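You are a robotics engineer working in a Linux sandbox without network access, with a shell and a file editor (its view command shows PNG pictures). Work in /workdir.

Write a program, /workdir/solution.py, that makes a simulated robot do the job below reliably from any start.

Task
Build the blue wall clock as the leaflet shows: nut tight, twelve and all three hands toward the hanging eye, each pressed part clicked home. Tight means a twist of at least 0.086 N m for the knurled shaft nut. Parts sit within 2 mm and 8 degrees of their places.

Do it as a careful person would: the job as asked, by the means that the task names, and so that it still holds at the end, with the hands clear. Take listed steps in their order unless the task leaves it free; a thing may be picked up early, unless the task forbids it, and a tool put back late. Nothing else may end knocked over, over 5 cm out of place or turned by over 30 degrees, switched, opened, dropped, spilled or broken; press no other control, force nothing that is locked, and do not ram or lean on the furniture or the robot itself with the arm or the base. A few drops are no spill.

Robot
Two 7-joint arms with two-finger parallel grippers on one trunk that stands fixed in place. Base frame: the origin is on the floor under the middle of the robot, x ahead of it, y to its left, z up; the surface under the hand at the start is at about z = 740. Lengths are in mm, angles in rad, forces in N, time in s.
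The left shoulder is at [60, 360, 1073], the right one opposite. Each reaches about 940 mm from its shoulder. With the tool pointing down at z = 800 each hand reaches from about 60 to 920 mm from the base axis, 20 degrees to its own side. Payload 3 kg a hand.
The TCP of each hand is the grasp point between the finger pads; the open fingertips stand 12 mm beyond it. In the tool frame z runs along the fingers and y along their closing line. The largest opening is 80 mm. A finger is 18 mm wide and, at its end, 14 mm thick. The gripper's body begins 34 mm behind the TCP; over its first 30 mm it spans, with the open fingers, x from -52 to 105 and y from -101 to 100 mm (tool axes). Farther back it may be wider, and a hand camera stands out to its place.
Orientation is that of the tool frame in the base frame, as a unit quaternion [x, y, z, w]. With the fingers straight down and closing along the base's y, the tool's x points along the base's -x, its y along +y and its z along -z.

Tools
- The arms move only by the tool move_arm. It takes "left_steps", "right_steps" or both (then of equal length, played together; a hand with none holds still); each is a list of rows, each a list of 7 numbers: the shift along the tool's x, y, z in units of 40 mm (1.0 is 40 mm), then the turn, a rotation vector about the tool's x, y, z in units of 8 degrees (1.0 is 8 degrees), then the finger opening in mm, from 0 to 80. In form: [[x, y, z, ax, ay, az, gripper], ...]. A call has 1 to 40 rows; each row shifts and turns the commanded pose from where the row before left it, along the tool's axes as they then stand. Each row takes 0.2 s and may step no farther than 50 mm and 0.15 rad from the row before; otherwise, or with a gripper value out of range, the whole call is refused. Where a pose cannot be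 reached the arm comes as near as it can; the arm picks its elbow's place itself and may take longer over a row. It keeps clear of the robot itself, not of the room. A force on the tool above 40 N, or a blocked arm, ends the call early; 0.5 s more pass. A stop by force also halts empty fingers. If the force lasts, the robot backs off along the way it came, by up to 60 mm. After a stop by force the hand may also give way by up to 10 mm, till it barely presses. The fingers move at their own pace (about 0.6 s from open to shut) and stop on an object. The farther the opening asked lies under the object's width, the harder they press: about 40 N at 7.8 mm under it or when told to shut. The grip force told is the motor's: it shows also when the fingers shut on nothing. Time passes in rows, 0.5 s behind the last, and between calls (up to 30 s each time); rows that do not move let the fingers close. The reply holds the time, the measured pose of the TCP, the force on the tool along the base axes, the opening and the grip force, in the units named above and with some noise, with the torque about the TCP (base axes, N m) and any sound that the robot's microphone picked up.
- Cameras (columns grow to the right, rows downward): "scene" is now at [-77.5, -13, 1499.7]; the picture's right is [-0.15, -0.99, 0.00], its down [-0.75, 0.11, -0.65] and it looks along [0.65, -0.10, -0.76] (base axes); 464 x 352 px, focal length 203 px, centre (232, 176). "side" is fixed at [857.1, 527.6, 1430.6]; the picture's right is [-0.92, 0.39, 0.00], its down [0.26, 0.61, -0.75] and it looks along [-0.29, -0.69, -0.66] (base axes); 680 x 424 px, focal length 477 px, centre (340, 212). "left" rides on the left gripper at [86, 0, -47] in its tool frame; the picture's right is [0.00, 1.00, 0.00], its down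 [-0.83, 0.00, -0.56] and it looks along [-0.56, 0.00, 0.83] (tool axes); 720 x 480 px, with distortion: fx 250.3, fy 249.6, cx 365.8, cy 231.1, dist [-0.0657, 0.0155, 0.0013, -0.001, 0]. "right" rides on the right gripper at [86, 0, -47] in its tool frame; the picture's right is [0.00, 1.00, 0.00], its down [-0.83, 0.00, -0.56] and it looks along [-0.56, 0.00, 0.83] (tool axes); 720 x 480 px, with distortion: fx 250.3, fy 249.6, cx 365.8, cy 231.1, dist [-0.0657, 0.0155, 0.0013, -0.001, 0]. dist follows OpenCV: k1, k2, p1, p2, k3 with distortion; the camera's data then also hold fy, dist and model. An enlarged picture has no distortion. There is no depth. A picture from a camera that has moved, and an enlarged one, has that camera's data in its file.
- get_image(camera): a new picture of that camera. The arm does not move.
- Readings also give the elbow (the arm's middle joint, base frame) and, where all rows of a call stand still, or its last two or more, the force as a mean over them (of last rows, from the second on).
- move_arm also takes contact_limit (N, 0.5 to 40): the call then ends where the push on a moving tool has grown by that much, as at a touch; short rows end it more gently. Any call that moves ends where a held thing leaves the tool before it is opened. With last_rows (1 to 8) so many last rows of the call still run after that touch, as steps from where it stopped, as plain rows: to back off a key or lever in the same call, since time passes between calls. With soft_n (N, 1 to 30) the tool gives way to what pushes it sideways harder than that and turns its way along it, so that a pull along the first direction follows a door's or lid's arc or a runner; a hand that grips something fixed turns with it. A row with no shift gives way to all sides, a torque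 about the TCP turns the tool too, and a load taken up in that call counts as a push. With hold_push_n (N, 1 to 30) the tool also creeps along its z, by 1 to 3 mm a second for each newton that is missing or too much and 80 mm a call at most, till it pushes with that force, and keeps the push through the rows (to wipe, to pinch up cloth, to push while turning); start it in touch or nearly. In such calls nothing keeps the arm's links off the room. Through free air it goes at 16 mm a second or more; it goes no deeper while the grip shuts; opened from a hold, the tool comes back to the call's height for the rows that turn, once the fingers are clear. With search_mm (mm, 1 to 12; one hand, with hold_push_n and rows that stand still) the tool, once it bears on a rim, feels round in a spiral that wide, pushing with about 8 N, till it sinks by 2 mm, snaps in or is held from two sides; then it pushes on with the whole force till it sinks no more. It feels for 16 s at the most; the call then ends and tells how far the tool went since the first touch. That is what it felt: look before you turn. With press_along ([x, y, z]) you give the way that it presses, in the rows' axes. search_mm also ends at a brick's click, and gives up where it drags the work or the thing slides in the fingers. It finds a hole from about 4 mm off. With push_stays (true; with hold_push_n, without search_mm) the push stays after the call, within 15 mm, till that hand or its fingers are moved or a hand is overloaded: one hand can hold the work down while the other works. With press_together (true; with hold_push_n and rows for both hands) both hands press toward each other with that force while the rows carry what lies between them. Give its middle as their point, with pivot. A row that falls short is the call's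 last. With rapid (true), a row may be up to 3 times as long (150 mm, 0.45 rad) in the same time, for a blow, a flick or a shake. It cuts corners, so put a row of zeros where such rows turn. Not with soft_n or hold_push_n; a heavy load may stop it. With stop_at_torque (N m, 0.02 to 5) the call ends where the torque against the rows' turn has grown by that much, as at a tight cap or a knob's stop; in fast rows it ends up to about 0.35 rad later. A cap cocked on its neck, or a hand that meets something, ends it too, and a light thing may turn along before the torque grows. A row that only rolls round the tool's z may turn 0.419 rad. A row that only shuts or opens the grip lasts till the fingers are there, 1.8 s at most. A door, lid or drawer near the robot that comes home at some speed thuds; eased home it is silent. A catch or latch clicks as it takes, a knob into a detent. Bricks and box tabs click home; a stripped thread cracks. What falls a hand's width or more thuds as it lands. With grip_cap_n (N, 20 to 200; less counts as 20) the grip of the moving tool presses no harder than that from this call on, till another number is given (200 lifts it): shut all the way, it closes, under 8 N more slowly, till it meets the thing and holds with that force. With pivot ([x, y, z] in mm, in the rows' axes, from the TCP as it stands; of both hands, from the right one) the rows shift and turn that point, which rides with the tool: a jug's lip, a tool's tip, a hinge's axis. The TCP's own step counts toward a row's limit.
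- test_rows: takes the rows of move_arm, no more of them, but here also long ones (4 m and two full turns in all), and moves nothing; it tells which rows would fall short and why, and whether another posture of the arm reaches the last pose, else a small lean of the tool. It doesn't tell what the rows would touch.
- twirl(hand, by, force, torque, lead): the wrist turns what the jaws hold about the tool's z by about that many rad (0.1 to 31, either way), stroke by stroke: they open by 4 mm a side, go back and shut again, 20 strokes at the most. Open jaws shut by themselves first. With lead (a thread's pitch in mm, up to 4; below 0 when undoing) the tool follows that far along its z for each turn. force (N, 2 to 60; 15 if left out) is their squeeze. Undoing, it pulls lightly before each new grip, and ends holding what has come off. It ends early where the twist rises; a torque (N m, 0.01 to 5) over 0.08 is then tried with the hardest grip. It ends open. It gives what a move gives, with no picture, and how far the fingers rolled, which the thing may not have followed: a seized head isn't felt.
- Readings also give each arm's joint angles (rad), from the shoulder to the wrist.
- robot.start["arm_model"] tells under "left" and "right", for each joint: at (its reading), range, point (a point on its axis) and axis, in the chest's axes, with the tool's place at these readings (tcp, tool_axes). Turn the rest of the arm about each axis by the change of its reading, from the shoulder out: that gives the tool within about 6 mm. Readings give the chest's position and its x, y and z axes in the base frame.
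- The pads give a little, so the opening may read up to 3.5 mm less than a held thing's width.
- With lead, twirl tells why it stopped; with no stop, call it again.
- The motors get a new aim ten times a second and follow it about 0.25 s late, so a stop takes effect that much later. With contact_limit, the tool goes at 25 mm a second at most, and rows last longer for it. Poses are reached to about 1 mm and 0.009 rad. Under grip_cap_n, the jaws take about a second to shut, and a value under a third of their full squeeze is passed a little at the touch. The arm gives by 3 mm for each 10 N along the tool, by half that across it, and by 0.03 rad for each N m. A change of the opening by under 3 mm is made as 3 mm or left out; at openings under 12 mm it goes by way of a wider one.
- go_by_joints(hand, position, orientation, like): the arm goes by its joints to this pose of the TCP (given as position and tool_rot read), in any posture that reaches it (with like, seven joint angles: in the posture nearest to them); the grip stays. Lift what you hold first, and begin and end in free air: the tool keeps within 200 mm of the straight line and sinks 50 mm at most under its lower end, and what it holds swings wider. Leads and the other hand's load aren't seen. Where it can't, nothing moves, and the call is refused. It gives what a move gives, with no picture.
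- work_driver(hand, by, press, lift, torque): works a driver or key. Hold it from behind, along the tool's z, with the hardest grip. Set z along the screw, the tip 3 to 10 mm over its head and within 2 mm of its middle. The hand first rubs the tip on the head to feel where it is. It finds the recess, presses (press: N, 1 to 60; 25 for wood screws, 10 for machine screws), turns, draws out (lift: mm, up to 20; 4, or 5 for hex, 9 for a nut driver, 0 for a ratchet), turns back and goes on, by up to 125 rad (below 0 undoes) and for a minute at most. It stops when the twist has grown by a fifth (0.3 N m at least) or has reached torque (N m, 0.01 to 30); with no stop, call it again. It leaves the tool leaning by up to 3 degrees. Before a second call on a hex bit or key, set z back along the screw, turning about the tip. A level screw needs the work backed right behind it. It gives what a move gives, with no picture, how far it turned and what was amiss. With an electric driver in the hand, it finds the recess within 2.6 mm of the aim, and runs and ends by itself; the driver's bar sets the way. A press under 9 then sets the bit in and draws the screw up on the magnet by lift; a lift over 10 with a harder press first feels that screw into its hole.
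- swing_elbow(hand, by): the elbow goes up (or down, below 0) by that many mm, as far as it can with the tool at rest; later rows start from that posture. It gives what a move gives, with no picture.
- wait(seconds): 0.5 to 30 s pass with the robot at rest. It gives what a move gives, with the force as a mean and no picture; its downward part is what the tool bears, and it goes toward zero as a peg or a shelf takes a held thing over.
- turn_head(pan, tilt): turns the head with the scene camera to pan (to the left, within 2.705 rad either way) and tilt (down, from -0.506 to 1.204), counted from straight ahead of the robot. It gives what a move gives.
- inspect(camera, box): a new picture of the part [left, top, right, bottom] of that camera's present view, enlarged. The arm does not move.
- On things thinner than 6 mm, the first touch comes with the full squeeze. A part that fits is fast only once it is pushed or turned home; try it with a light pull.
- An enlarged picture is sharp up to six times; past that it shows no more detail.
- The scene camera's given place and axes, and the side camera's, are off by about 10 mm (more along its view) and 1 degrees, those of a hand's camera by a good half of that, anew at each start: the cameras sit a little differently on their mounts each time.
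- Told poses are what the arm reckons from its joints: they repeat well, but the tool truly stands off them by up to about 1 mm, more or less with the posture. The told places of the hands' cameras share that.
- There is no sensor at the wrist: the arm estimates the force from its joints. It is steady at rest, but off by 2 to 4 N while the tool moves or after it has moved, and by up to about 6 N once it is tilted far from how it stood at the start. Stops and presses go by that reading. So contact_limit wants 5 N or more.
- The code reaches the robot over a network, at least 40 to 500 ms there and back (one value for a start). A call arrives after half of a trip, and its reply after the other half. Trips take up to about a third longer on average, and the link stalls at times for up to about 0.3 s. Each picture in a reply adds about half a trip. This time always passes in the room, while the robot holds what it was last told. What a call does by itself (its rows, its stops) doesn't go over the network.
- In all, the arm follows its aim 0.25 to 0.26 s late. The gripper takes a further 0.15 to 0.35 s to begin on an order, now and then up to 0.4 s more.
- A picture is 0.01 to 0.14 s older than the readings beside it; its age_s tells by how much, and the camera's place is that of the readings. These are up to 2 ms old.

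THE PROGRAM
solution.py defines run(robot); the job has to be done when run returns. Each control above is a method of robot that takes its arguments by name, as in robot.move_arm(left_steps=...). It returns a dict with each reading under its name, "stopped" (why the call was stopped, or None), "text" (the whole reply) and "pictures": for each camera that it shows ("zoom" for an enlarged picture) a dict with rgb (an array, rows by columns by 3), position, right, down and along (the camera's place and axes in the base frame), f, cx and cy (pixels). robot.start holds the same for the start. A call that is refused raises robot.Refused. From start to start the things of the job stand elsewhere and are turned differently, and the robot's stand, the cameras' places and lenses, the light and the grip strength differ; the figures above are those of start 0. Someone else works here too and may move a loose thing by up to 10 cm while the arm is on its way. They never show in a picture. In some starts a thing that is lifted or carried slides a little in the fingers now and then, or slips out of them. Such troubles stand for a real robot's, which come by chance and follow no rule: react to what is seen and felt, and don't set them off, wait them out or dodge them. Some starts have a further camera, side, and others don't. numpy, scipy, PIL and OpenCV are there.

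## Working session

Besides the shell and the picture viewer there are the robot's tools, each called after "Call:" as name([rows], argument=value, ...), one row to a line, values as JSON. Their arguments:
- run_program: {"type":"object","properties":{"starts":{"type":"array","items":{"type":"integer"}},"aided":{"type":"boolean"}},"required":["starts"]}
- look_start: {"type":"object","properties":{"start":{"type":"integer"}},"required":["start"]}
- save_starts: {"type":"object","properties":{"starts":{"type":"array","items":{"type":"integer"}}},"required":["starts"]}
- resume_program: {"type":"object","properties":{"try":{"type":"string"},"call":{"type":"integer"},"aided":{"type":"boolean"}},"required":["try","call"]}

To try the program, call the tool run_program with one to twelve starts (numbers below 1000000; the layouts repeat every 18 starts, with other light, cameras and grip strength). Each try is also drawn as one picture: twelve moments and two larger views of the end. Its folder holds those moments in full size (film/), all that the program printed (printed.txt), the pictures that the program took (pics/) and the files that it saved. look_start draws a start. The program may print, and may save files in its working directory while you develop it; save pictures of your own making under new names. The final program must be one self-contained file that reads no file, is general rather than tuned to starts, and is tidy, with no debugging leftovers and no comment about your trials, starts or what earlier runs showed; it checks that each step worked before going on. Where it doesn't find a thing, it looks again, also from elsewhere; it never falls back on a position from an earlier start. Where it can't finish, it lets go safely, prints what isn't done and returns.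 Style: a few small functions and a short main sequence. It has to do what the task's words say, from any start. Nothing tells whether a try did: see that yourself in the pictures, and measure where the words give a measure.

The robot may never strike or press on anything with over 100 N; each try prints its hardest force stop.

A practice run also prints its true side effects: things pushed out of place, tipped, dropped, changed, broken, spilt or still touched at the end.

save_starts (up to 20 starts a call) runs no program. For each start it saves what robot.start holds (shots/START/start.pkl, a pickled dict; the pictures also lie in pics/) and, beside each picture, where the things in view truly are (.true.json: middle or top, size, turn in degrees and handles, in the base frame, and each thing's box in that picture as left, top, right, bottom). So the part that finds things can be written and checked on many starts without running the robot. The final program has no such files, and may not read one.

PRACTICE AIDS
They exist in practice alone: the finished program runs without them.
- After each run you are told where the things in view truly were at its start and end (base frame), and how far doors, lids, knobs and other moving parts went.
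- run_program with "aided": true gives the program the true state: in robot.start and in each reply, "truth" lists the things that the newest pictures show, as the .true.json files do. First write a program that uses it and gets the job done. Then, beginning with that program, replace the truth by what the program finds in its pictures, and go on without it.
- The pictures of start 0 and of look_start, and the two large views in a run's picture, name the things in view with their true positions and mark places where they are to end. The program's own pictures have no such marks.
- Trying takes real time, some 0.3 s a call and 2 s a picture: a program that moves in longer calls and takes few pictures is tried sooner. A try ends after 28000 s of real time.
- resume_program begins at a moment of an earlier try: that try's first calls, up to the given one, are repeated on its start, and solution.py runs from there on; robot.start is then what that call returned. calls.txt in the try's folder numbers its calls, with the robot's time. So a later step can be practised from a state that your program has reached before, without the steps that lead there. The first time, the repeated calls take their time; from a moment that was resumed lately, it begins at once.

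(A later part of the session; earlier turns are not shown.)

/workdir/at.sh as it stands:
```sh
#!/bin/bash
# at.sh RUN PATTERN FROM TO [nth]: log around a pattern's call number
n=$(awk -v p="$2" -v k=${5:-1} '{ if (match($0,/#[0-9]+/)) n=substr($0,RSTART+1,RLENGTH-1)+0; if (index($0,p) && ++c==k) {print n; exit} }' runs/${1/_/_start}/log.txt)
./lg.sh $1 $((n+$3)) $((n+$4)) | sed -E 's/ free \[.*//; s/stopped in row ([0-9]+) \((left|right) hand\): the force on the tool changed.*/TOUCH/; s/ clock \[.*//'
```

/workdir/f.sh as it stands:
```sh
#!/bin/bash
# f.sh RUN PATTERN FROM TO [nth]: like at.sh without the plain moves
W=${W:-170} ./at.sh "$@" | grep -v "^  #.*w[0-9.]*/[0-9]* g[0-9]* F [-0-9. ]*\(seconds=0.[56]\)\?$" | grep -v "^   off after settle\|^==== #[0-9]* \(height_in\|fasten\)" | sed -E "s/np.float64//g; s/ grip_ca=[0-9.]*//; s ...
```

```bash
cd /workdir && for s in 2 3 4 5 7 8 9; do echo "== $s"; grep -n -E '^!!|TRIAL|INJECT|TRUTH' runs/023_start$s/log.txt | cut -c1-150; done
```

```text
== 2
251:TRIAL brass washer 0.99
268:INJECT drop at row 7 of 8
270:!! brass washer: injected
283:TRIAL nut 0.99
300:INJECT drop at row 7 of 8
302:!! nut: injected
452:TRIAL stud at 12 0.99
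470:INJECT drop at row 7 of 8
472:!! stud at 12: injected
487:!! stud at 12: it is not seen in its seat
515:!! stud at 12: it is not where it was
540:!! stud at 12: it is not where it was
570:!! stud at 12: it is not where it was
589:!! stud at 12: it is not where it was
608:!! stud at 12: it is not where it was
641:!! stud at 12: it is not where it was
642:!! GAVE UP stud at 12 the stud at 12 is not fast in its place
787:!! stud at 9: it has not clicked
825:TRIAL short hand 0.99
843:INJECT drop at row 23 of 24
845:!! short hand: injected
930:TRIAL sweep hand 0.99
947:INJECT drop at row 22 of 23
949:!! sweep hand: injected
982:TRIAL bezel 0.99
998:INJECT drop at row 5 of 6
1000:!! bezel: injected
1067:!! The clock is built.
== 3
466:TRIAL stud at 12 ('tilt', 60)
525:TRUTH stud at 12 [431.0, 12.0, 920.0] yaw -1.0 tilt 90 in tool [-3.53  0.09 11.22]
574:TRIAL stud at 3 ('tilt', 35)
632:TRUTH stud at 3 [430.0, -12.0, 920.0] yaw 1.0 tilt 90 in tool [ 5.9   0.16 11.5 ]
676:!! stud at 3: it has not clicked
869:TRIAL long hand flip
886:!! UPSET FAILED it has left the fingers
940:!! GAVE UP long hand the long hand is not to be seen
1049:!! The clock is built.
== 4
458:TRIAL stud at 12 ('tilt', 45)
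515:TRUTH stud at 12 [430.0, 9.0, 927.0] yaw -153.0 tilt 138 in tool [ 1.88  0.51 14.44]
524:!! stud at 12: the fingers did not close on it
540:TRUTH stud at 12 [430.0, 8.0, 927.0] yaw -154.0 tilt 138 in tool [ 0.88 -0.32 14.57]
549:!! stud at 12: the fingers did not close on it
565:TRUTH stud at 12 [432.0, 7.0, 927.0] yaw -154.0 tilt 139 in tool [ 0.34  0.53 14.77]
574:!! stud at 12: the fingers did not close on it
610:TRUTH stud at 12 [429.0, 9.0, 926.0] yaw -154.0 tilt 139 in tool [ 0.85 -0.5  14.86]
619:!! stud at 12: the fingers did not close on it
636:TRUTH stud at 12 [431.0, 8.0, 926.0] yaw -155.0 tilt 139 in tool [ 1.47 -0.26 15.33]
645:!! stud at 12: the fingers did not close on it
661:TRUTH stud at 12 [431.0, 8.0, 925.0] yaw -155.0 tilt 139 in tool [ 1.51 -0.37 15.19]
670:!! stud at 12: the fingers did not close on it
704:TRUTH stud at 12 [431.0, 11.0, 927.0] yaw -154.0 tilt 138 in tool [ 1.07  0.3  12.96]
713:!! stud at 12: the fingers did not close on it
729:TRUTH stud at 12 [430.0, 11.0, 928.0] yaw -154.0 tilt 139 in tool [ 0.88 -0.04 13.09]
738:!! stud at 12: the fingers did not close on it
739:!! GAVE UP stud at 12 the stud at 12 is not fast in its place
801:TRIAL stud at 6 0.3
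818:INJECT drop at row 2 of 9
820:!! stud at 6: injected
856:TRUTH stud at 6 [430.0, 12.0, 919.0] yaw -1.0 tilt 90 in tool [ 4.96 -0.11 12.12]
973:TRIAL short hand flip
999:TRUTH short hand [432.0, -10.0, 935.0] yaw -180.0 tilt 90 in tool [7.96 0.   7.74]
1052:TRUTH short hand [431.0, 12.0, 933.0] yaw 180.0 tilt 91 in tool [7.66 0.35 7.02]
1151:TRIAL sweep hand flip
1177:TRUTH sweep hand [428.0, 10.0, 939.0] yaw 0.0 tilt 90 in tool [ 3.42 -0.31  7.83]
1230:TRUTH sweep hand [429.0, 13.0, 938.0] yaw -180.0 tilt 90 in tool [2.74 0.19 6.18]
1350:!! The clock is built.
== 5
72:TRIAL movement 0.5
91:INJECT drop at row 6 of 12
93:!! movement: injected
160:TRIAL battery 0.6
178:INJECT drop at row 15 of 25
180:!! battery: injected
277:TRIAL dial 0.5
292:INJECT drop at row 4 of 9
294:!! dial: injected
754:!! stud at 9: it has not clicked
937:TRIAL bezel 0.5
954:INJECT drop at row 7 of 15
956:!! bezel: injected
984:!! GAVE UP bezel the bezel is not to be seen
988:!! The clock is built.
== 7
296:TRIAL nut 0.5
313:INJECT drop at row 4 of 8
315:!! nut: injected
336:!! nut: the fingers did not close on it
506:TRIAL stud at 12 0.8
523:INJECT drop at row 6 of 8
525:!! stud at 12: injected
540:!! stud at 12: it is not seen in its seat
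567:!! stud at 12: the fingers do not get down beside it
607:TRUTH stud at 12 [430.0, -9.0, 927.0] yaw 157.0 tilt 134 in tool [ 0.2   1.01 18.87]
616:!! stud at 12: the fingers did not close on it
632:TRUTH stud at 12 [430.0, -9.0, 925.0] yaw 157.0 tilt 134 in tool [ 0.85  0.73 19.08]
641:!! stud at 12: the fingers did not close on it
657:TRUTH stud at 12 [431.0, -9.0, 928.0] yaw 158.0 tilt 134 in tool [ 0.16  0.35 18.24]
666:!! stud at 12: the fingers did not close on it
702:TRUTH stud at 12 [429.0, -9.0, 930.0] yaw 134.0 tilt 115 in tool [-0.92  1.03 17.67]
711:!! stud at 12: the fingers did not close on it
719:!! stud at 12: it has left the fingers
720:!! GAVE UP stud at 12 the stud at 12 is not fast in its place
831:TRIAL stud at 9 0.5
848:INJECT drop at row 5 of 11
850:!! stud at 9: injected
867:!! stud at 9: it is not where it was
884:!! stud at 9: it is not where it was
901:!! stud at 9: it is not where it was
918:!! stud at 9: it is not where it was
937:!! stud at 9: it is not where it was
958:!! stud at 9: the left arm did not get through
970:!! stud at 9: it is not where it was
971:!! GAVE UP stud at 9 the stud at 9 is not fast in its place
1068:TRIAL sweep hand flip
1213:!! bezel: the fingers did not close on it
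1229:!! bezel: the fingers did not close on it
1247:!! bezel: the fingers did not close on it
1314:!! The clock is built.
== 8
246:!! dial: it did not go in
265:!! dial: it did not go in
285:!! dial: it did not go in
640:TRIAL stud at 3 0.65
658:INJECT drop at row 5 of 8
660:!! stud at 3: injected
675:!! stud at 3: it is not seen in its seat
716:TRUTH stud at 3 [433.0, -8.0, 929.0] yaw -33.0 tilt 179 in tool [-3.0e-01  1.0e-02  1.3e+01]
735:TRUTH stud at 3 [431.0, 12.0, 920.0] yaw 0.0 tilt 89 in tool [ 3.87  1.   10.14]
793:TRIAL stud at 6 ('tilt', 70)
850:TRUTH stud at 6 [432.0, -8.0, 930.0] yaw -35.0 tilt 180 in tool [-1.42 -0.38 11.3 ]
859:!! stud at 6: the fingers did not close on it
875:TRUTH stud at 6 [432.0, -10.0, 929.0] yaw -33.0 tilt 180 in tool [ 1.05 -0.12 12.3 ]
884:!! stud at 6: the fingers did not close on it
900:TRUTH stud at 6 [431.0, -10.0, 929.0] yaw -34.0 tilt 179 in tool [ 1.77  0.15 11.29]
909:!! stud at 6: the fingers did not close on it
915:!! stud at 6: it has left the fingers
954:TRUTH stud at 6 [431.0, -8.0, 930.0] yaw -146.0 tilt 180 in tool [ 0.39  0.16 11.4 ]
963:!! stud at 6: the fingers did not close on it
979:TRUTH stud at 6 [432.0, -10.0, 929.0] yaw -147.0 tilt 180 in tool [ 2.81  0.08 11.42]
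988:!! stud at 6: the fingers did not close on it
1024:TRUTH stud at 6 [431.0, -8.0, 928.0] yaw -146.0 tilt 180 in tool [-0.74 -0.2  13.19]
1044:TRUTH stud at 6 [430.0, 12.0, 921.0] yaw 180.0 tilt 90 in tool [-5.76  0.96  9.47]
1152:TRIAL short hand 0.5
1169:INJECT drop at row 10 of 20
1171:!! short hand: injected
1195:!! short hand: the fingers do not get down beside it
1211:!! short hand: the fingers do not get down beside it
1235:!! short hand: the fingers do not get down beside it
1251:!! short hand: the fingers do not get down beside it
1268:!! short hand: the fingers do not get down beside it
1292:!! short hand: the fingers do not get down beside it
1308:!! short hand: the fingers do not get down beside it
1309:!! GAVE UP short hand the short hand is not fast in its place
1313:TRIAL long hand 0.8
1330:INJECT drop at row 16 of 20
1332:!! long hand: injected
1347:!! long hand: it is not seen in its seat
1375:!! long hand: the fingers do not get down beside it
1400:!! long hand: it is not where it was
1435:!! long hand: the fingers do not get down beside it
1455:!! long hand: the fingers do not get down beside it
1493:!! GAVE UP long hand the dial is not to be seen
1517:!! sweep hand: the clock is not where it was
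1529:!! sweep hand: the clock is not where it was
1575:!! bezel: the fingers did not close on it
1594:!! bezel: the fingers did not close on it
1611:!! bezel: the fingers did not close on it
1639:!! bezel: it has left the fingers
1661:!! Stopped: the bezel is not to be seen. Not done: bezel
== 9
233:TRIAL rubber washer 0.6
250:INJECT drop at row 6 of 11
252:!! rubber washer: injected
283:!! rubber washer: it has left the fingers
546:TRIAL stud at 12 0.4
563:INJECT drop at row 3 of 8
565:!! stud at 12: injected
583:!! stud at 12: it is not where it was
621:TRUTH stud at 12 [430.0, 14.0, 918.0] yaw 0.0 tilt 91 in tool [-3.08 -0.82 11.03]
667:!! stud at 12: it has not clicked
715:TRIAL stud at 3 0.9
732:INJECT drop at row 7 of 8
734:!! stud at 3: injected
927:TRIAL long hand flip
953:TRUTH long hand [429.0, -11.0, 943.0] yaw -180.0 tilt 90 in tool [-0.35  0.21  7.6 ]
962:!! GAVE UP long hand there is no room to lay the long hand down
966:TRIAL sweep hand 0.6
984:INJECT drop at row 4 of 8
986:!! sweep hand: injected
1001:!! sweep hand: it is not seen in its seat
1025:!! sweep hand: the fingers do not get down beside it
1046:!! sweep hand: the fingers do not get down beside it
1078:TRUTH sweep hand [431.0, 11.0, 941.0] yaw -176.0 tilt 90 in tool [ 3.4  -1.27  6.2 ]
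1197:!! The clock is built.
```

```bash
cd /workdir && ./f.sh 023_2 "TRIAL short hand" 0 100 | cut -c1-170; grep -i -A30 "at its end\|end:" runs/023_start2/*.txt | grep -i "hand\|bezel" | head
```

```text
see#659 height_in_seat stud at 9 [677.19 165.34 769.85 | 171.5] q0.91 d[0.01 -0.73 -1.08 | 0.0]
   check z 0.57
   sounds stud at 9 ['snap', 'pop']
TRIAL short hand 0.99
==== #659 build_in short hand
see#661 see_clock dial [684.28 215.38 766.24 | 81.5] q0.85 d[0.21 0.38 -0.19 | -0.0]
==== #661 grab short hand
see#663 sight_up short hand [471.45 -16.67 761.42 | -85.4] q0.9 d[0.3 1.45 -0.53 | 0.1]
see#665 sight_up short hand [472.19 -16.85 761.32 | -85.4] q0.92 d[0.24 0.73 -0.11 | 0.0]
  #668 l [471.9 -16.6 770.9 | -175.0] w24.1/24 g0 F 0.0 -0.2 2.5 contact=8
  #669 l [471.9 -16.5 770.9 | -175.0] w10.5/0 g38 F 0.2 -0.4 2.6
   grabbed [471.11 -16.83 760.44 | -85.1] cost 62 left
hand#671 short hand [-0.2 -0.07 -9.86 | 89.0] q0.78 was [0.79 0.21 -10.46 | 89.8]
==== #672 insert short hand
INJECT drop at row 23 of 24
!! short hand: injected
==== #673 recover short hand
   truth [('short clock hand', [672.0, 220.0, 776.0], 63.0, 6), ('long clock hand', [498.0, -71.0, 760.0], -85.0, 0), ('sweep hand', [499.0, -126.0, 761.0], -85.0, 0)]
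see#678 see_clock dial [684.53 215.18 766.12 | 81.5] q0.81 d[-0.16 -0.28 -0.13 | -0.0]
see#679 height_in_seat short hand [683.56 214.85 778.55 | 78.1] q0.42 d[-0.47 0.91 2.03 | -3.4]
   check z 3.23
==== #679 push_home short hand
see#681 see_clock dial [684.16 215.41 766.28 | 81.5] q0.83 d[0.17 0.4 0.16 | 0.0]
  #685 l [685.1 214.8 790.1 | -8.1] w7.1/8 g0 F -1.1 1.1 3.0 contact=6 | TOUCH
   tips after lower [-0.49 -0.98 2.62 | -89.6]
  #688 l [684.3 215.1 788.5 | -8.0] w7.1/8 g0 F -1.8 0.7 10.7  | heard: snap
   tips after press [-0.31 -0.19 1.02 | -89.5]
see#693 see_clock dial [684.45 215.66 766.18 | 81.3] q0.8 d[0.29 -0.25 -0.1 | -0.2]
see#694 height_in_seat short hand [685.44 215.01 774.62 | 78.3] q0.42 d[-0.49 -1.08 -1.96 | -3.0]
   check z -0.76
   sounds short hand ['snap']
==== #694 build_in long hand
see#696 see_clock dial [684.16 215.34 766.46 | 81.4] q0.83 d[-0.36 0.23 0.27 | 0.1]
==== #696 grab long hand
see#698 sight_up long hand [475.19 -71.46 759.7 | -85.3] q0.93 d[0.2 0.47 0.1 | 0.2]
see#700 sight_up long hand [475.0 -71.53 759.5 | -85.3] q0.93 d[0.06 -0.2 -0.2 | 0.0]
  #702 l [475.1 -72.0 770.0 | -175.3] w24.1/24 g0 F -0.6 -0.8 2.4 contact=8
  #703 l [475.1 -72.0 770.1 | -175.3] w8.8/0 g38 F -0.6 -0.8 2.5
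   grabbed [475.16 -71.5 759.63 | -85.3] cost 62 left
hand#705 long hand [0.3 -0.23 -10.04 | 90.7 0.7 -0.7] q0.73 was [-0.16 -0.51 -10.47 | 90.0]
==== #706 insert long hand
see#708 see_clock dial [684.48 216.43 766.13 | 81.3] q0.73 d[1.13 -0.15 -0.33 | -0.1]
hand#709 long hand [0.21 -0.1 -10.03 | 90.6 0.1 -0.5] q0.82 was [0.3 -0.23 -10.04 | 90.7 0.7 -0.7]
  #712 l [682.1 212.8 788.8 | -8.9] w8.8/0 g38 F -0.1 0.4 2.8 hold_pu=8 search_=3 | the left tool went since the first touch: [-2.6, -3.4, -0.8] | stopped in row 5 (left 
   off after stay [-3.93 1.74 0.28 | 0.6 0.5 -0.6]
see#713 see_clock dial [681.92 213.01 766.43 | 80.8] q0.71 d[-3.58 2.19 0.45 | -0.2]
ANGLE turned -0.6
  #721 l [682.7 212.7 787.2 | -9.5 -1.0 -0.4] w8.8/0 g38 F -1.0 2.2 26.0  | heard: snap
   off after press [-0.34 -1.2 -1.76 | 0.2 0.5 -1.4]
see#722 see_clock dial [681.19 213.72 766.07 | 81.0] q0.42 d[0.59 0.83 -0.36 | 0.2]
ANGLE pressed 0.0
see#727 see_clock dial [681.4 213.63 765.3 | 80.8] q0.7 d[-0.06 -0.22 -0.77 | -0.2]
ANGLE eased 0.2
  #729 l [680.1 214.4 785.6 | -9.5] w15.0/15 g0 F -0.2 -1.4 2.0  | heard: snap
see#731 see_clock dial [681.21 213.79 764.98 | 80.9] q0.78 d[0.13 0.21 -0.32 | 0.1]
see#732 height_in_seat long hand [681.95 213.24 776.34 | 81.0] q0.84 d[-0.42 -0.82 -2.34 | 0.2]
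   check z -1.14
   sounds long hand ['snap', 'snap']
TRIAL sweep hand 0.99
==== #732 build_in sweep hand
see#734 see_clock dial [681.08 213.95 765.07 | 80.9] q0.8 d[0.14 0.15 0.09 | 0.1]
==== #734 grab sweep hand
see#736 sight_up sweep hand [480.24 -126.38 760.67 | -85.3] q0.95 d[1.09 1.21 -0.77 | -0.0]
see#738 sight_up sweep hand [479.54 -126.15 760.02 | -85.4] q0.92 d[-0.28 -0.68 -0.65 | -0.1]
  #740 l [480.3 -125.6 771.7 | -175.1] w24.1/24 g0 F -1.0 -0.4 0.9 contact=8
  #741 l [480.3 -125.8 772.2 | -175.1] w7.5/0 g38 F 0.9 -0.4 1.0
   grabbed [480.17 -126.22 760.58 | -85.3] cost 63 left
hand#743 sweep hand [1.47 -0.15 -12.46 | 89.1 -0.4 -1.1] q0.79 was [0.16 0.39 -11.62 | 89.7]
==== #744 insert sweep hand
INJECT drop at row 22 of 23
!! sweep hand: injected
==== #745 recover sweep hand
   truth [('short clock hand', [669.0, 219.0, 775.0], 62.0, 0), ('long clock hand', [658.0, 216.0, 778.0], 81.0, 0), ('sweep hand', [662.0, 214.0, 782.0], 84.0, 6)]
see#750 see_clock dial [681.09 213.68 764.92 | 80.8] q0.78 d[-0.26 -0.06 -0.15 | -0.1]
see#751 height_in_seat sweep hand [681.0 213.27 782.49 | 83.5] q0.98 d[-0.42 0.02 -0.32 | 2.6]
   check z 0.88
==== #751 push_home sweep hand
see#753 see_clock dial [681.25 213.89 765.29 | 80.9] q0.8 d[0.23 -0.12 0.37 | 0.0]
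  #758 l [681.1 213.8 797.2 | -9.2] w0.0/0 g29 F -1.1 0.4 2.6 contact=6 | TOUCH
   tips after lower [-0.16 0.15 3.21 | -90.1]
```

```bash
cd /workdir && ./f.sh 023_5 "TRIAL bezel" 0 100 | cut -c1-170; echo ======; ./f.sh 023_3 "TRIAL long hand" 0 75 | cut -c1-170
```

```text
see#728 height_in_seat sweep hand [710.88 136.84 783.45 | -94.1] q0.95 d[-0.05 -0.7 -0.87 | -0.4]
   check z 0.33
   sounds sweep hand ['snap']
TRIAL bezel 0.5
==== #728 build_in bezel
==== #729 grab bezel
see#731 sight_up bezel [774.63 -79.06 740.5 | -174.2] q0.8 d[-0.75 -1.92 1.23 | -0.0]
see#733 sight_up bezel [775.17 -79.79 741.32 | -174.2] q0.67 d[-0.47 0.78 0.81 | -0.0]
  #736 r [696.4 -87.0 756.9 | 5.8] w20.2/20 g0 F 0.7 -0.8 1.2 contact=8
  #737 r [696.3 -87.2 756.7 | 5.8] w7.6/0 g38 F 0.8 -1.0 1.0
   grabbed [774.68 -79.49 741.47 | -174.5] cost 94 right
hand#739 bezel [78.17 -0.22 -14.83 | 179.7] q0.71 was [78.7 -0.4 -15.56 | 179.7]
==== #740 insert bezel
INJECT drop at row 7 of 15
!! bezel: injected
==== #741 recover bezel
likely#747 bezel r130 [(0.21, 745, 58), (0.16, 729, 71)]
see#748 seek bezel [741.91 69.27 747.53 | 46.6 -1.9 15.3] q0.45 d[-3.3 11.1 -12.47 | 46.6 -1.9 15.3]
see#749 seek bezel [742.09 69.19 747.09 | 47.0 -2.7 15.1] q0.45 d[12.88 -1.97 -12.91 | 47.0 -2.7 15.1]
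likely#750 bezel r330 []
likely#752 bezel r130 [(0.17, 674, 40)]
see#753 seek bezel [653.09 52.11 764.55 | 44.1 -1.0 9.1] q0.15 d[-21.12 11.94 4.55 | 44.1 -1.0 9.1]
likely#754 bezel r330 [(0.17, 749, 50)]
see#755 seek bezel [737.97 66.17 769.16 | 43.3 -10.1 11.9] q0.38 d[-11.23 15.51 9.16 | 43.3 -10.1 11.9]
likely#757 bezel r130 []
likely#758 bezel r330 []
likely#760 bezel r130 [(0.17, 728, 10)]
see#761 seek bezel [734.73 5.23 775.0 | -40.5 -9.7 -9.2] q0.13 d[6.52 -4.93 15.0 | -40.5 -9.7 -9.2]
likely#762 bezel r330 [(0.2, 738, 63), (0.2, 744, 88)]
see#763 seek bezel [735.28 74.21 764.75 | 46.4 -12.0 11.2] q0.33 d[-8.93 -14.45 4.75 | 46.4 -12.0 11.2]
see#764 seek bezel [744.82 77.35 745.54 | 44.6 -11.2 13.2] q0.41 d[6.61 14.19 -14.46 | 44.6 -11.2 13.2]
likely#766 bezel r130 []
likely#767 bezel r330 []
!! GAVE UP bezel the bezel is not to be seen
!! The clock is built.
======
see#701 height_in_seat short hand [557.77 11.61 774.92 | -92.2] q0.55 d[0.11 0.8 -2.48 | -0.7]
   check z -1.28
   sounds short hand ['snap']
TRIAL long hand flip
see#703 see_clock dial [556.43 11.8 767.14 | -91.5] q0.8 d[-0.04 -0.54 0.14 | 0.0]
==== #703 grab long hand
see#705 sight_up long hand [380.39 -300.31 761.0 | -78.3] q1.0 d[-0.22 -0.47 0.47 | -1.0]
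see#707 sight_up long hand [381.36 -300.12 760.23 | -78.2] q0.95 d[0.01 0.99 -0.77 | 0.1]
  #709 r [380.2 -300.3 772.4 | 11.9] w23.5/24 g0 F -0.7 0.8 0.9 contact=8
  #710 r [380.2 -300.2 772.3 | 11.9] w9.1/0 g31 F -0.8 0.7 0.8
   grabbed [380.42 -300.39 761.25 | -78.2] cost 47 right
hand#712 long hand [1.0 -0.07 -11.3 | -90.8] q0.76 was [0.18 -0.24 -11.05 | -90.1]
==== #713 hand_over long hand
  #714 r [419.2 -198.7 903.4 | 73.4] w0.0/0 g24 F 0.0 -0.1 0.4  | heard: thud | stopped in row 12 (right hand): the held thing left the tool
!! UPSET FAILED it has left the fingers
==== #714 recover long hand
likely#720 long hand r130 [(0.26, 434, -192), (0.21, 455, -158)]
see#721 seek long hand [440.25 -194.38 737.32 | -30.2 13.1 -10.8] q0.3 d[5.83 1.5 -22.68 | -0.2 13.1 -10.8]
see#722 seek long hand [461.35 -152.53 732.81 | 154.4 -17.7 -0.7] q0.31 d[-1.99 -8.35 -27.19 | 4.4 -17.7 -0.7]
likely#723 long hand r330 [(0.57, 567, 24), (0.56, 593, 22), (0.52, 749, 102), (0.41, 699, -493), (0.41, 749, -311), (0.38, 582, -232)]
see#724 seek long hand [548.96 4.44 787.27 | -88.6 -5.7 -7.4] q0.49 d[22.79 -15.27 27.27 | 11.4 -5.7 -7.4]
see#725 seek long hand [615.61 35.17 735.0 | 93.4 2.5 17.2] q0.39 d[12.43 -22.16 -25.0 | 3.4 2.5 17.2]
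see#726 seek long hand [598.67 -235.77 736.08 | -96.9 -8.9 -11.0] q0.26 d[0.72 16.08 -23.92 | 3.1 -8.9 -11.0]
see#727 seek long hand [581.77 -112.82 761.05 | -72.0 12.0 4.0] q0.23 d[4.77 -2.04 1.05 | 8.0 12.0 4.0]
likely#729 long hand r130 [(0.19, 181, -275), (0.18, 181, -294), (0.17, 181, -313), (0.17, 182, -252), (0.15, 183, -231)]
see#730 seek long hand [179.42 -280.55 748.72 | 171.2 8.0 -9.4] q0.19 d[2.03 4.78 -11.28 | -8.8 8.0 -9.4]
see#731 seek long hand [176.49 -304.22 735.48 | 9.8 -8.6 -12.3] q0.15 d[-4.96 -9.46 -24.52 | 9.8 -8.6 -12.3]
see#732 seek long hand [173.48 -263.01 736.72 | -178.3 -11.0 8.8] q0.15 d[8.97 10.24 -23.28 | 1.7 -11.0 8.8]
see#733 seek long hand [182.52 -300.49 783.3 | -2.3 13.6 -0.3] q0.24 d[1.07 13.28 23.3 | -2.3 13.6 -0.3]
likely#734 long hand r330 [(0.55, 596, 21), (0.53, 574, 22), (0.46, 619, 15), (0.41, 469, -211), (0.41, 470, -97), (0.4, 619, -290)]
see#735 seek long hand [468.37 -212.05 760.41 | -87.9 0.5 -14.9] q0.18 d[0.78 -1.08 0.41 | 2.1 0.5 -14.9]
see#736 seek long hand [478.56 -98.68 748.9 | -72.5 12.1 4.0] q0.27 d[2.72 7.25 -11.1 | 7.5 12.1 4.0]
see#737 seek long hand [612.64 25.37 747.71 | 93.5 3.0 13.4] q0.38 d[4.13 -15.68 -12.29 | 3.5 3.0 13.4]
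see#738 seek long hand [548.21 6.26 783.86 | -91.5 -6.0 -8.0] q0.56 d[20.78 -22.99 23.86 | 8.5 -6.0 -8.0]
likely#740 long hand r130 [(0.18, 540, 45), (0.17, 521, 11), (0.17, 541, -23), (0.16, 527, -5)]
see#741 seek long hand [557.38 -23.62 734.4 | 41.4 -1.6 15.2] q0.24 d[13.87 -7.84 -25.6 | 11.4 -1.6 15.2]
see#742 seek long hand [535.85 14.26 733.94 | -42.5 9.2 -15.6] q0.31 d[10.96 9.82 -26.06 | -12.5 9.2 -15.6]
see#743 seek long hand [557.13 47.55 735.61 | -84.0 -9.8 -12.5] q0.28 d[-2.32 16.67 -24.39 | 6.0 -9.8 -12.5]
see#744 seek long hand [540.07 -6.22 736.2 | -83.0 -8.1 -9.8] q0.27 d[0.45 12.62 -23.8 | 7.0 -8.1 -9.8]
likely#745 long hand r330 [(0.44, 749, -232), (0.44, 749, 115), (0.44, 707, -213), (0.4, 749, 241), (0.38, 567, 11), (0.37, 584, -3)]
see#746 seek long hand [436.39 -187.97 756.67 | -25.9 25.4 -2.3] q0.59 d[-0.93 -0.55 -3.33 | -5.9 25.4 -2.3]
see#747 seek long hand [679.8 -195.41 784.54 | -114.6 -10.7 -11.6] q0.26 d[-1.64 -32.88 24.54 | 5.4 -10.7 -11.6]
see#748 seek long hand [557.82 11.14 772.27 | -136.5 -14.4 -1.3] q0.89 d[6.97 -7.38 12.27 | -6.5 -14.4 -1.3]
see#749 seek long hand [590.1 -1.09 748.96 | -92.7 -6.8 -6.6] q0.26 d[-2.17 5.65 -11.04 | -2.7 -6.8 -6.6]
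likely#751 long hand r130 [(0.14, 491, -539)]
see#752 seek long hand [483.72 -531.45 782.58 | -179.5 -10.1 -12.0] q0.31 d[7.73 -8.32 22.58 | 0.5 -10.1 -12.0]
likely#753 long hand r330 [(0.4, 582, -443), (0.39, 584, -329), (0.38, 201, -167), (0.37, 203, -128), (0.37, 716, -620), (0.36, 722, -596)]
see#754 seek long hand [583.13 -334.39 760.89 | -72.4 12.1 3.5] q0.24 d[4.81 -2.19 0.89 | 7.6 12.1 3.5]
see#755 seek long hand [189.36 -147.38 735.64 | 3.4 -7.8 -7.4] q0.22 d[-12.59 19.89 -24.36 | 3.4 -7.8 -7.4]
see#756 seek long hand [190.33 -113.12 737.32 | -176.5 -12.3 5.8] q0.23 d[13.12 -15.15 -22.68 | 3.5 -12.3 5.8]
see#757 seek long hand [599.16 -445.44 735.49 | -84.7 -9.6 -14.1] q0.2 d[2.18 16.2 -24.51 | 5.3 -9.6 -14.1]
likely#759 long hand r130 [(0.26, 442, -194), (0.21, 460, -156)]
see#760 seek long hand [438.48 -194.08 744.45 | -22.5 -10.9 -13.0] q0.22 d[-3.97 -0.72 -15.55 | -2.5 -10.9 -13.0]
see#761 seek long hand [457.47 -150.83 734.31 | 152.2 -11.0 8.9] q0.24 d[5.55 -3.65 -25.69 | 2.2 -11.0 8.9]
likely#762 long hand r330 [(0.6, 561, 25), (0.58, 586, 22), (0.5, 300, 16), (0.49, 705, -493), (0.48, 300, 43), (0.47, 300, -64)]
see#763 seek long hand [551.52 3.16 790.25 | -92.2 -8.0 -2.9] q0.54 d[23.96 -5.86 30.25 | 7.8 -8.0 -2.9]
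see#764 seek long hand [307.29 -75.04 783.52 | -4.6 14.5 -4.3] q0.21 d[6.84 -10.78 23.52 | -4.6 14.5 -4.3]
see#765 seek long hand [596.86 41.39 733.69 | 90.1 25.6 0.1] q0.34 d[18.66 -9.91 -26.31 | 0.1 25.6 0.1]
see#766 seek long hand [306.44 -28.09 773.6 | 6.3 0.4 -10.1] q0.16 d[5.99 -8.83 13.6 | 6.3 0.4 -10.1]
!! GAVE UP long hand the long hand is not to be seen
==== #769 build_in sweep hand
see#771 see_clock dial [556.54 11.76 766.99 | -91.5] q0.8 d[0.04 0.11 -0.15 | 0.0]
==== #771 grab sweep hand
see#773 sight_up sweep hand [391.93 -353.7 761.81 | -78.3] q0.97 d[-0.6 -0.44 0.16 | -0.2]
see#775 sight_up sweep hand [392.47 -353.98 760.91 | -78.2] q0.92 d[0.38 0.48 -0.89 | 0.0]
```

```bash
cd /workdir && ./f.sh 023_8 "TRIAL short hand" 0 60 | cut -c1-170; echo ======; ./f.sh 023_8 "TRIAL long hand" 12 60 | cut -c1-170
```

```text
see#948 height_in_seat stud at 9 [716.73 100.47 769.75 | -130.0] q0.93 d[-0.12 -0.83 -0.68 | -0.0]
   check z 0.97
   sounds stud at 9 ['snap']
TRIAL short hand 0.5
==== #948 build_in short hand
see#950 see_clock dial [678.51 132.45 765.66 | 140.0] q0.79 d[-0.38 -0.04 -0.27 | -0.0]
==== #950 grab short hand
see#952 sight_up short hand [434.69 16.03 762.64 | -95.5] q1.0 d[-0.85 -0.66 0.43 | -0.1]
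see#954 sight_up short hand [434.43 16.37 762.15 | -95.5] q1.0 d[-0.31 -0.29 -0.5 | -0.0]
  #956 l [434.7 16.1 772.4 | -5.8] w24.0/24 g0 F -0.9 0.0 0.2 contact=8
  #957 l [434.7 16.1 772.5 | -5.8] w10.2/0 g42 F -0.8 0.0 0.1
   grabbed [434.78 16.24 761.81 | -95.4] cost 62 left
hand#959 short hand [-0.18 0.01 -10.52 | -89.6] q0.85 was [0.05 0.1 -10.69 | -89.6]
==== #960 insert short hand
INJECT drop at row 10 of 20
  #961 l [496.0 45.3 805.9 | -36.6] w0.0/0 g32 F 0.7 -0.1 0.2  | stopped in row 6 (left hand): the held thing left the tool
!! short hand: injected
==== #961 recover short hand
likely#967 short hand r130 [(0.71, 470, 33), (0.63, 429, -40), (0.53, 492, 23), (0.49, 466, -41)]
see#968 seek short hand [472.08 33.79 752.55 | -113.8 -4.6 -0.6] q1.0 d[-0.49 1.0 -7.45 | -3.8 -4.6 -0.6]
see#970 sight_up short hand [473.36 33.99 753.48 | -115.1 1.4 -3.3] q1.0 d[-0.62 1.08 0.99 | -1.2 6.0 -2.8]
see#972 sight_up short hand [473.54 34.73 752.65 | -115.0 0.4 -0.5] q0.97 d[-0.72 -0.11 -0.86 | -0.0 -1.1 2.8]
   truth [('short clock hand', [487.0, 29.0, 750.0], -114.0, 0), ('long clock hand', [455.0, -40.0, 760.0], -95.0, 0), ('sweep hand', [446.0, -94.0, 761.0], -95.0, 0)]
see#974 see_clock dial [678.44 132.75 765.61 | 139.9] q0.79 d[0.24 -0.18 -0.05 | -0.0]
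==== #974 grab short hand
see#976 sight_up short hand [472.73 33.54 752.17 | -114.0] q1.0 d[0.05 -0.14 0.78 | -0.2]
see#978 sight_up short hand [472.25 33.62 751.92 | -114.0] q1.0 d[0.12 -0.47 -0.25 | -0.0]
  #981 l [472.3 33.2 771.7 | -24.0] w24.0/24 g0 F -0.4 1.4 0.9 contact=8 | TOUCH
!! short hand: the fingers do not get down beside it
==== #981 recover short hand
   truth [('short clock hand', [487.0, 29.0, 750.0], -114.0, 0), ('long clock hand', [455.0, -40.0, 760.0], -95.0, 0), ('sweep hand', [446.0, -94.0, 761.0], -95.0, 0)]
see#987 see_clock dial [678.41 132.74 765.68 | 140.0] q0.79 d[0.02 0.02 0.07 | 0.0]
==== #987 grab short hand
see#989 sight_up short hand [472.39 33.67 752.68 | -114.0] q0.98 d[-0.09 -0.42 1.26 | 0.1]
see#991 sight_up short hand [472.07 33.8 752.13 | -114.0] q0.98 d[0.02 -0.35 -0.55 | -0.0]
  #993 l [472.5 33.8 772.1 | -24.0] w24.0/24 g0 F -0.1 0.7 1.4 contact=8 | TOUCH
!! short hand: the fingers do not get down beside it
==== #993 recover short hand
likely#999 short hand r130 [(0.64, 471, 33), (0.63, 430, -39), (0.49, 492, 23), (0.45, 456, -38)]
see#1000 seek short hand [473.34 34.13 749.82 | -114.0 11.4 1.1] q0.97 d[-1.16 1.6 -10.18 | -4.0 11.4 1.1]
see#1002 sight_up short hand [473.74 34.4 752.9 | -114.7 1.4 -3.4] q0.95 d[-1.01 0.31 2.93 | -0.5 -10.1 -4.3]
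see#1004 sight_up short hand [473.61 35.44 752.66 | -114.6 0.3 -0.5] q0.97 d[-0.89 -0.53 -0.29 | 0.0 -1.0 2.9]
   truth [('short clock hand', [487.0, 30.0, 750.0], -113.0, 0), ('long clock hand', [455.0, -39.0, 760.0], -95.0, 0), ('sweep hand', [447.0, -93.0, 761.0], -95.0, 0)]
see#1006 see_clock dial [678.28 132.55 765.68 | 139.9] q0.78 d[-0.03 0.23 -0.0 | -0.0]
==== #1006 grab short hand
see#1008 sight_up short hand [472.63 34.22 752.4 | -113.6] q1.0 d[0.37 -0.37 0.81 | 0.3]
======
==== #1085 insert long hand
INJECT drop at row 16 of 20
!! long hand: injected
==== #1086 recover long hand
   truth [('short clock hand', [490.0, 38.0, 750.0], -113.0, 0), ('long clock hand', [650.0, 93.0, 780.0], 177.0, 31), ('sweep hand', [450.0, -87.0, 761.0], -94.0, 0)]
see#1091 see_clock dial [678.2 132.42 765.36 | 140.0] q0.77 d[0.16 0.3 -0.41 | -0.0]
see#1092 height_in_seat long hand [679.33 132.33 776.45 | 140.2] q0.22 d[-0.92 -0.67 -2.61 | 0.3]
see#1094 see_clock dial [678.22 132.19 765.65 | 140.0] q0.79 d[-0.16 0.16 0.28 | 0.0]
see#1095 height_in_seat long hand [677.24 131.11 777.75 | 141.9] q0.24 d[0.06 1.46 -1.59 | 1.9]
   check z inf
!! long hand: it is not seen in its seat
==== #1095 recover long hand
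likely#1101 long hand r130 [(0.77, 808, 227), (0.67, 649, 110), (0.61, 655, 70), (0.33, 644, 136), (0.22, 672, 94), (0.2, 680, 135)]
see#1102 seek long hand [648.04 111.23 766.56 | -177.5 -7.9 16.7] q0.77 d[1.17 -1.1 6.56 | -7.5 -7.9 16.7]
see#1103 seek long hand [811.78 228.29 748.94 | -171.6 4.0 -4.2] q0.31 d[-3.4 -0.95 -11.06 | 8.4 4.0 -4.2]
see#1104 seek long hand [662.68 60.6 733.73 | 8.1 13.3 -11.0] q0.28 d[5.5 -10.87 -26.27 | -1.9 13.3 -11.0]
see#1106 sight_up long hand [647.82 111.82 768.75 | 176.3 -10.9 28.5] q0.72 d[0.49 0.04 2.22 | -4.9 -4.7 10.9]
see#1108 sight_up long hand [649.13 111.85 768.69 | 177.1 -12.4 28.4] q0.95 d[-1.29 -0.01 0.22 | 1.4 -0.9 0.1]
   truth [('short clock hand', [490.0, 38.0, 750.0], -113.0, 0), ('long clock hand', [650.0, 93.0, 780.0], 177.0, 31), ('sweep hand', [450.0, -87.0, 761.0], -94.0, 0)]
see#1110 see_clock dial [677.88 132.01 765.65 | 140.0] q0.79 d[0.15 0.36 0.01 | 0.0]
==== #1110 grab long hand
see#1112 sight_up long hand [647.79 111.18 770.99 | 175.7 -12.6 29.2] q0.92 d[-0.1 0.85 0.63 | -0.1]
see#1114 sight_up long hand [647.47 110.55 770.69 | 175.9 -12.6 29.2] q0.89 d[0.2 0.4 -0.63 | 0.2]
  #1118 l [650.9 115.6 785.2 | 92.7 28.5 14.2] w23.7/24 g0 F 0.8 1.7 1.2 contact=8 | TOUCH
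   tips after lower [8.51 35.98 -3.18 | -47.3 28.5 14.2]
!! long hand: the fingers do not get down beside it
==== #1118 recover long hand
likely#1124 long hand r130 [(0.68, 643, 109), (0.56, 650, 72), (0.33, 638, 136), (0.21, 674, 134), (0.21, 667, 94), (0.2, 663, 165)]
see#1125 seek long hand [642.09 109.57 764.43 | -171.7 -10.7 14.2] q0.7 d[1.67 -0.12 4.43 | -1.7 -10.7 14.2]
see#1126 seek long hand [657.84 68.06 747.52 | 19.2 15.8 0.2] q0.32 d[6.16 -5.83 -12.48 | 9.2 15.8 0.2]
see#1127 seek long hand [639.58 138.36 758.96 | -176.5 -10.6 11.4] q0.23 d[-1.09 -1.45 -1.04 | -6.5 -10.6 11.4]
see#1128 seek long hand [674.92 92.14 735.76 | 54.8 -0.3 -14.3] q0.23 d[1.33 -7.5 -24.24 | -5.2 -0.3 -14.3]
likely#1129 long hand r330 [(0.6, 476, 43), (0.52, 872, 34), (0.5, 853, 32), (0.48, 811, 185), (0.48, 500, 34), (0.48, 797, 379)]
see#1130 seek long hand [483.27 47.93 778.17 | -105.2 8.3 8.4] q0.54 d[-6.64 4.51 18.17 | 4.8 8.3 8.4]
see#1131 seek long hand [641.87 109.74 765.51 | -167.6 -1.8 4.7] q0.69 d[2.76 -1.0 5.51 | 2.4 -1.8 4.7]
see#1133 sight_up long hand [641.9 110.28 766.54 | -178.8 -14.5 26.3] q0.66 d[0.48 -0.2 2.18 | -5.7 -5.5 10.7]
```

```bash
cd /workdir && grep -h "height_in_seat \(short\|long\|sweep\)" runs/02[23]_start1*/log.txt runs/023_start[3-9]/log.txt | grep '^see' | awk '{print $3, $13}' | sort | awk '{a[$1]=a[$1]" "$2} END {for (k in a) print k, a[k]}'
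```

```text
short  moved moved moved moved moved moved moved moved moved moved moved moved moved moved moved moved moved
long  moved moved moved moved moved moved moved moved moved moved moved moved moved moved moved moved moved
sweep  moved moved moved moved moved moved moved moved moved moved moved moved moved moved moved moved moved moved moved
```

```bash
cd /workdir && ./f.sh 023_7 "TRIAL stud at 12" 12 110 | cut -c1-170 | head -90
```

```text
==== #431 insert stud at 12
INJECT drop at row 6 of 8
!! stud at 12: injected
==== #432 recover stud at 12
   truth [([412.0, -42.0, 761.0], -86.0, 0), ([369.0, -45.0, 761.0], -86.0, 0), ([633.0, 44.0, 770.0], -109.0, 49), ([
see#437 see_clock dial [584.8 48.73 765.92 | -103.9] q0.99 d[0.13 -0.19 0.13 | 0.0]
see#438 height_in_seat stud at 12 [633.35 36.33 770.33 | -103.9] q0.3 d[0.35 -0.94 -0.09 | -0.0]
see#440 see_clock dial [584.82 49.01 765.91 | -103.9] q0.99 d[-0.27 -0.04 -0.01 | -0.0]
see#441 height_in_seat stud at 12 [633.33 36.78 771.48 | -103.9] q0.2 d[0.2 -1.03 1.08 | -0.0]
   check z inf
!! stud at 12: it is not seen in its seat
==== #441 recover stud at 12
likely#447 stud at 12 r130 [(0.52, 659, 29), (0.49, 676, 31), (0.43, 636, 46), (0.25, 584, 54), (0.2, 536, 61), (0.19, 760, 52)]
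see#448 seek stud at 12 [664.88 30.35 737.27 | 159.6 -86.6 3.5] q0.33 d[5.77 0.73 -22.73 | 159.6 -86.6 3.5]
see#449 seek stud at 12 [678.75 27.0 737.04 | -80.1 46.2 2.8] q0.52 d[2.65 -4.62 -22.96 | -80.1 46.2 2.8]
see#450 seek stud at 12 [635.02 45.81 768.03 | 120.3 49.1 3.3] q0.88 d[-1.08 -0.81 8.03 | 120.3 49.1 3.3]
see#452 sight_up stud at 12 [632.65 45.33 771.75 | 115.7 49.6 -0.7] q0.93 d[-2.3 2.46 2.88 | -3.0 0.4 -0.6]
see#454 sight_up stud at 12 [632.69 45.6 772.29 | 116.2 49.6 0.0] q0.92 d[-0.27 -0.16 0.52 | 0.3]
   truth [([412.0, -42.0, 761.0], -86.0, 0), ([369.0, -45.0, 761.0], -86.0, 0), ([633.0, 44.0, 770.0], -109.0, 49), ([
==== #454 grab stud at 12
see#456 sight_up stud at 12 [632.64 45.16 771.95 | 120.3 49.9 2.6] q0.91 d[0.04 0.13 -0.36 | -0.0]
see#458 sight_up stud at 12 [632.99 45.56 772.41 | 120.3 49.9 2.6] q0.9 d[-0.25 -0.48 0.44 | -0.0]
  #463 l [633.0 50.5 797.8 | -61.8 -0.5 1.9] w20.4/20 g0 F -2.7 -0.1 5.4 contact=8 | TOUCH
   tips after lower [-13.23 -4.29 17.05 | 42.2 -0.5 1.9]
!! stud at 12: the fingers do not get down beside it
==== #463 recover stud at 12
likely#470 stud at 12 r130 [(0.62, 636, 44), (0.55, 661, 32), (0.49, 675, 24), (0.23, 589, 53), (0.19, 536, 61), (0.18, 757, 51)]
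see#471 seek stud at 12 [633.99 43.47 771.64 | 139.9 49.1 6.9] q0.9 d[-2.61 -0.76 11.64 | 139.9 49.1 6.9]
see#473 sight_up stud at 12 [633.13 43.39 771.69 | 137.5 48.9 5.4] q0.9 d[0.35 0.67 0.42 | -1.5]
see#475 sight_up stud at 12 [633.07 43.86 772.08 | 137.5 49.0 5.4] q0.9 d[-0.05 -0.26 0.55 | 0.0]
   truth [([412.0, -42.0, 761.0], -86.0, 0), ([369.0, -45.0, 761.0], -86.0, 0), ([634.0, 42.0, 770.0], -116.0, 49), ([
==== #475 grab stud at 12
see#477 sight_up stud at 12 [633.03 43.5 771.66 | 176.7 38.9 33.0] q0.86 d[0.18 -0.11 -0.04 | -0.0]
see#479 sight_up stud at 12 [633.0 43.71 772.3 | 176.7 38.9 33.0] q1.0 d[-0.36 0.11 0.56 | 0.0]
  #483 l [627.5 46.2 780.4 | -25.7] w19.4/20 g0 F -2.5 -0.2 3.4 contact=8
   tips after lower [-7.57 -8.9 -0.36 | 78.3]
  #484 l [626.8 46.9 780.4 | -25.4] w10.2/0 g35 F -2.3 0.3 1.8
   grabbed [632.96 43.72 772.32 | 176.7 38.9 33.0] cost 1073 left
hand#486 stud at 12 [6.84 0.16 -8.45 | -158.2 39.0 32.5] q0.91 was [6.92 -0.16 -8.09 | -158.3 38.9 32.4]
==== #487 hand_over stud at 12
  #494 r [425.3 -21.5 940.4 | 86.5 -44.2 -14.7] w13.6/14 g0 F 1.1 0.2 3.4 contact=6 | TOUCH
  #495 r [425.4 -21.5 940.4 | 86.5 -44.2 -14.7] w0.0/0 g27 F 1.1 0.8 2.4
TRUTH stud at 12 [430.0, -9.0, 927.0] yaw 157.0 tilt 134 in tool [ 0.2   1.01 18.87]
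   believed [431.16 -8.94 927.25 | 86.7 -44.1 -15.2] in tool [-0.07 -0.13 19.07]
  #502 r [420.2 -520.9 1080.3 | -0.1] w24.1/24 g0 F 0.7 0.9 0.6 UNWIND
  #505 l [421.0 519.4 1080.0 | 0.0] w10.2/0 g35 F -3.3 1.6 0.3 UNWIND
!! stud at 12: the fingers did not close on it
==== #505 recover stud at 12
   truth [([412.0, -42.0, 761.0], -86.0, 0), ([369.0, -45.0, 761.0], -86.0, 0), ([428.0, 519.0, 1099.0], -91.0, 49), (
==== #508 hand_over stud at 12
  #515 r [424.9 -21.3 938.8 | 86.9 -44.7 -15.6] w13.9/14 g1 F 0.2 -0.6 5.1 contact=6 | TOUCH
  #516 r [424.9 -21.2 938.8 | 86.9 -44.7 -15.6] w0.0/0 g27 F 1.0 0.4 4.0
TRUTH stud at 12 [430.0, -9.0, 925.0] yaw 157.0 tilt 134 in tool [ 0.85  0.73 19.08]
   believed [430.88 -8.21 926.07 | 87.0 -44.7 -15.3] in tool [-0.49 -0.12 19.14]
  #523 r [420.0 -520.0 1079.8 | -0.1] w24.1/24 g0 F 0.7 0.5 0.3 UNWIND
  #526 l [419.9 520.4 1080.0 | -0.2] w9.9/0 g36 F -1.4 -0.5 1.3 UNWIND
!! stud at 12: the fingers did not close on it
==== #526 recover stud at 12
   truth [([412.0, -42.0, 761.0], -86.0, 0), ([369.0, -45.0, 761.0], -86.0, 0), ([429.0, 519.0, 1099.0], -91.0, 48), (
==== #529 hand_over stud at 12
```

```bash
cd /workdir && grep -h "height_in_seat \(short\|long\|sweep\)" runs/02[23]_start1*/log.txt runs/023_start[3-9]/log.txt | grep '^see' | sed -E 's/see#[0-9]+ height_in_seat ([a-z]+).* q([0-9.]+).*/\1 \2/' | sort | awk '{a[$1]=a[$1]" "$2} END {for (k in a) print k, a[k]}'
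```

```text
short  0.29 0.48 0.48 0.55 0.55 0.58 0.65 0.66 0.68 0.71 0.76 0.79 0.81 0.82 0.84 0.85 0.87
long  0.22 0.24 0.69 0.71 0.82 0.85 0.86 0.88 0.88 0.88 0.88 0.89 0.89 0.91 0.91 0.92 0.92
sweep  0.08 0.14 0.48 0.91 0.92 0.92 0.92 0.92 0.94 0.94 0.94 0.94 0.94 0.94 0.94 0.95 0.95 0.95 0.97
```

```bash
cd /workdir && python3 sh.py 480 3 023_5:748,755,764 023_3:721,746,760 && cat replay.py sv.py | head -70
```

```text
# offline check of sight_up's pieces and seek's spot on stored pictures
from sv import *
class A:
    def __init__(s,run,e): s.v=vw(run,e); s.tool=e['tool']; s.mount=e['mount']
    def look(s,*a): return None
    def view(s,p): return s.v
if __name__=='__main__':
  for run,call,name,doubt in (('019_start14',29,'battery',6),('019_start14',116,'battery',6),('019_start2',247,'brass washer',22),('019_start14',164,'battery',22)):
    e=[e for e in load(run) if e['call']==call][-1]; p=P[name]; p.doubt=doubt; t0=time.time()
    m,q,_=spot(A(run,e),p,e['guess'],6,12); print(run,call,m[:3,3].round(1),round(math.degrees(math.atan2(m[1,0],m[0,0]))),round(lean_of(m)),round(q,2),round(time.time()-t0,1))
from mock2 import *
import collections
P={p.name:p for p in kit()}
def load(run): return pickle.load(open(f'/workdir/runs/{run}/seen.pkl','rb'))
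_F={}
def vw(run,e):
    d=f'/workdir/runs/{run}'
    if run not in _F: _F[run]=[(f,json.load(open(f[:-3]+'json'))) for f in sorted(glob.glob(d+'/pics/*zoom.png'),key=lambda f:int(f.split('/')[-1].split('_')[0]))]
    calls=[int(l.split()[0]) for l in open(d+'/calls.txt') if 'inspect' in l]; k=len(_F[run])-len(calls)+calls.index(e['call'])
    f=min((abs(i-k),f) for i,(f,j) in enumerate(_F[run]) if abs(j['f']-e['f'])+abs(j['cx']-e['cx'])+abs(j['cy']-e['cy'])<.2)[1]
    rgb=np.array(Image.open(f).convert('RGB'))
    return View(dict(rgb=rgb,f=e['f'],cx=e['cx'],cy=e['cy']),e['tool'],e['mount'],e['opening'])
def err(T,e,m=None):
    m=e['m'] if m is None else m; p=P[e['name']]; t=min(true_poses(T,p),key=lambda t:norm((t-m)[:2,3]))
    return norm((t-m)[:2,3]), abs(wrap(math.degrees(math.atan2(m[1,0],m[0,0]))-yaw_of(t),p.period or 1e-3))
if __name__=='__main__':
    R=collections.defaultdict(lambda:([],[]))
    for d in sorted(glob.glob(f'runs/{sys.argv[1]}_start*')):
        run=d.split('/')[1]; s=int(run.split('start')[1]); T=things(s%18)
        for e in load(run):
            if e['kind']=='seek':
                dd,a=err(T,e); R[e['name'].split()[0]][int(dd>8 or a>8)].append(f"{s}#{e['call']}:{e['agree']:.2f}({dd:.0f},{a:.0f})")
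    for n,(g,b) in R.items(): print(n,'GOOD',*g); print('     BAD',*b)
```

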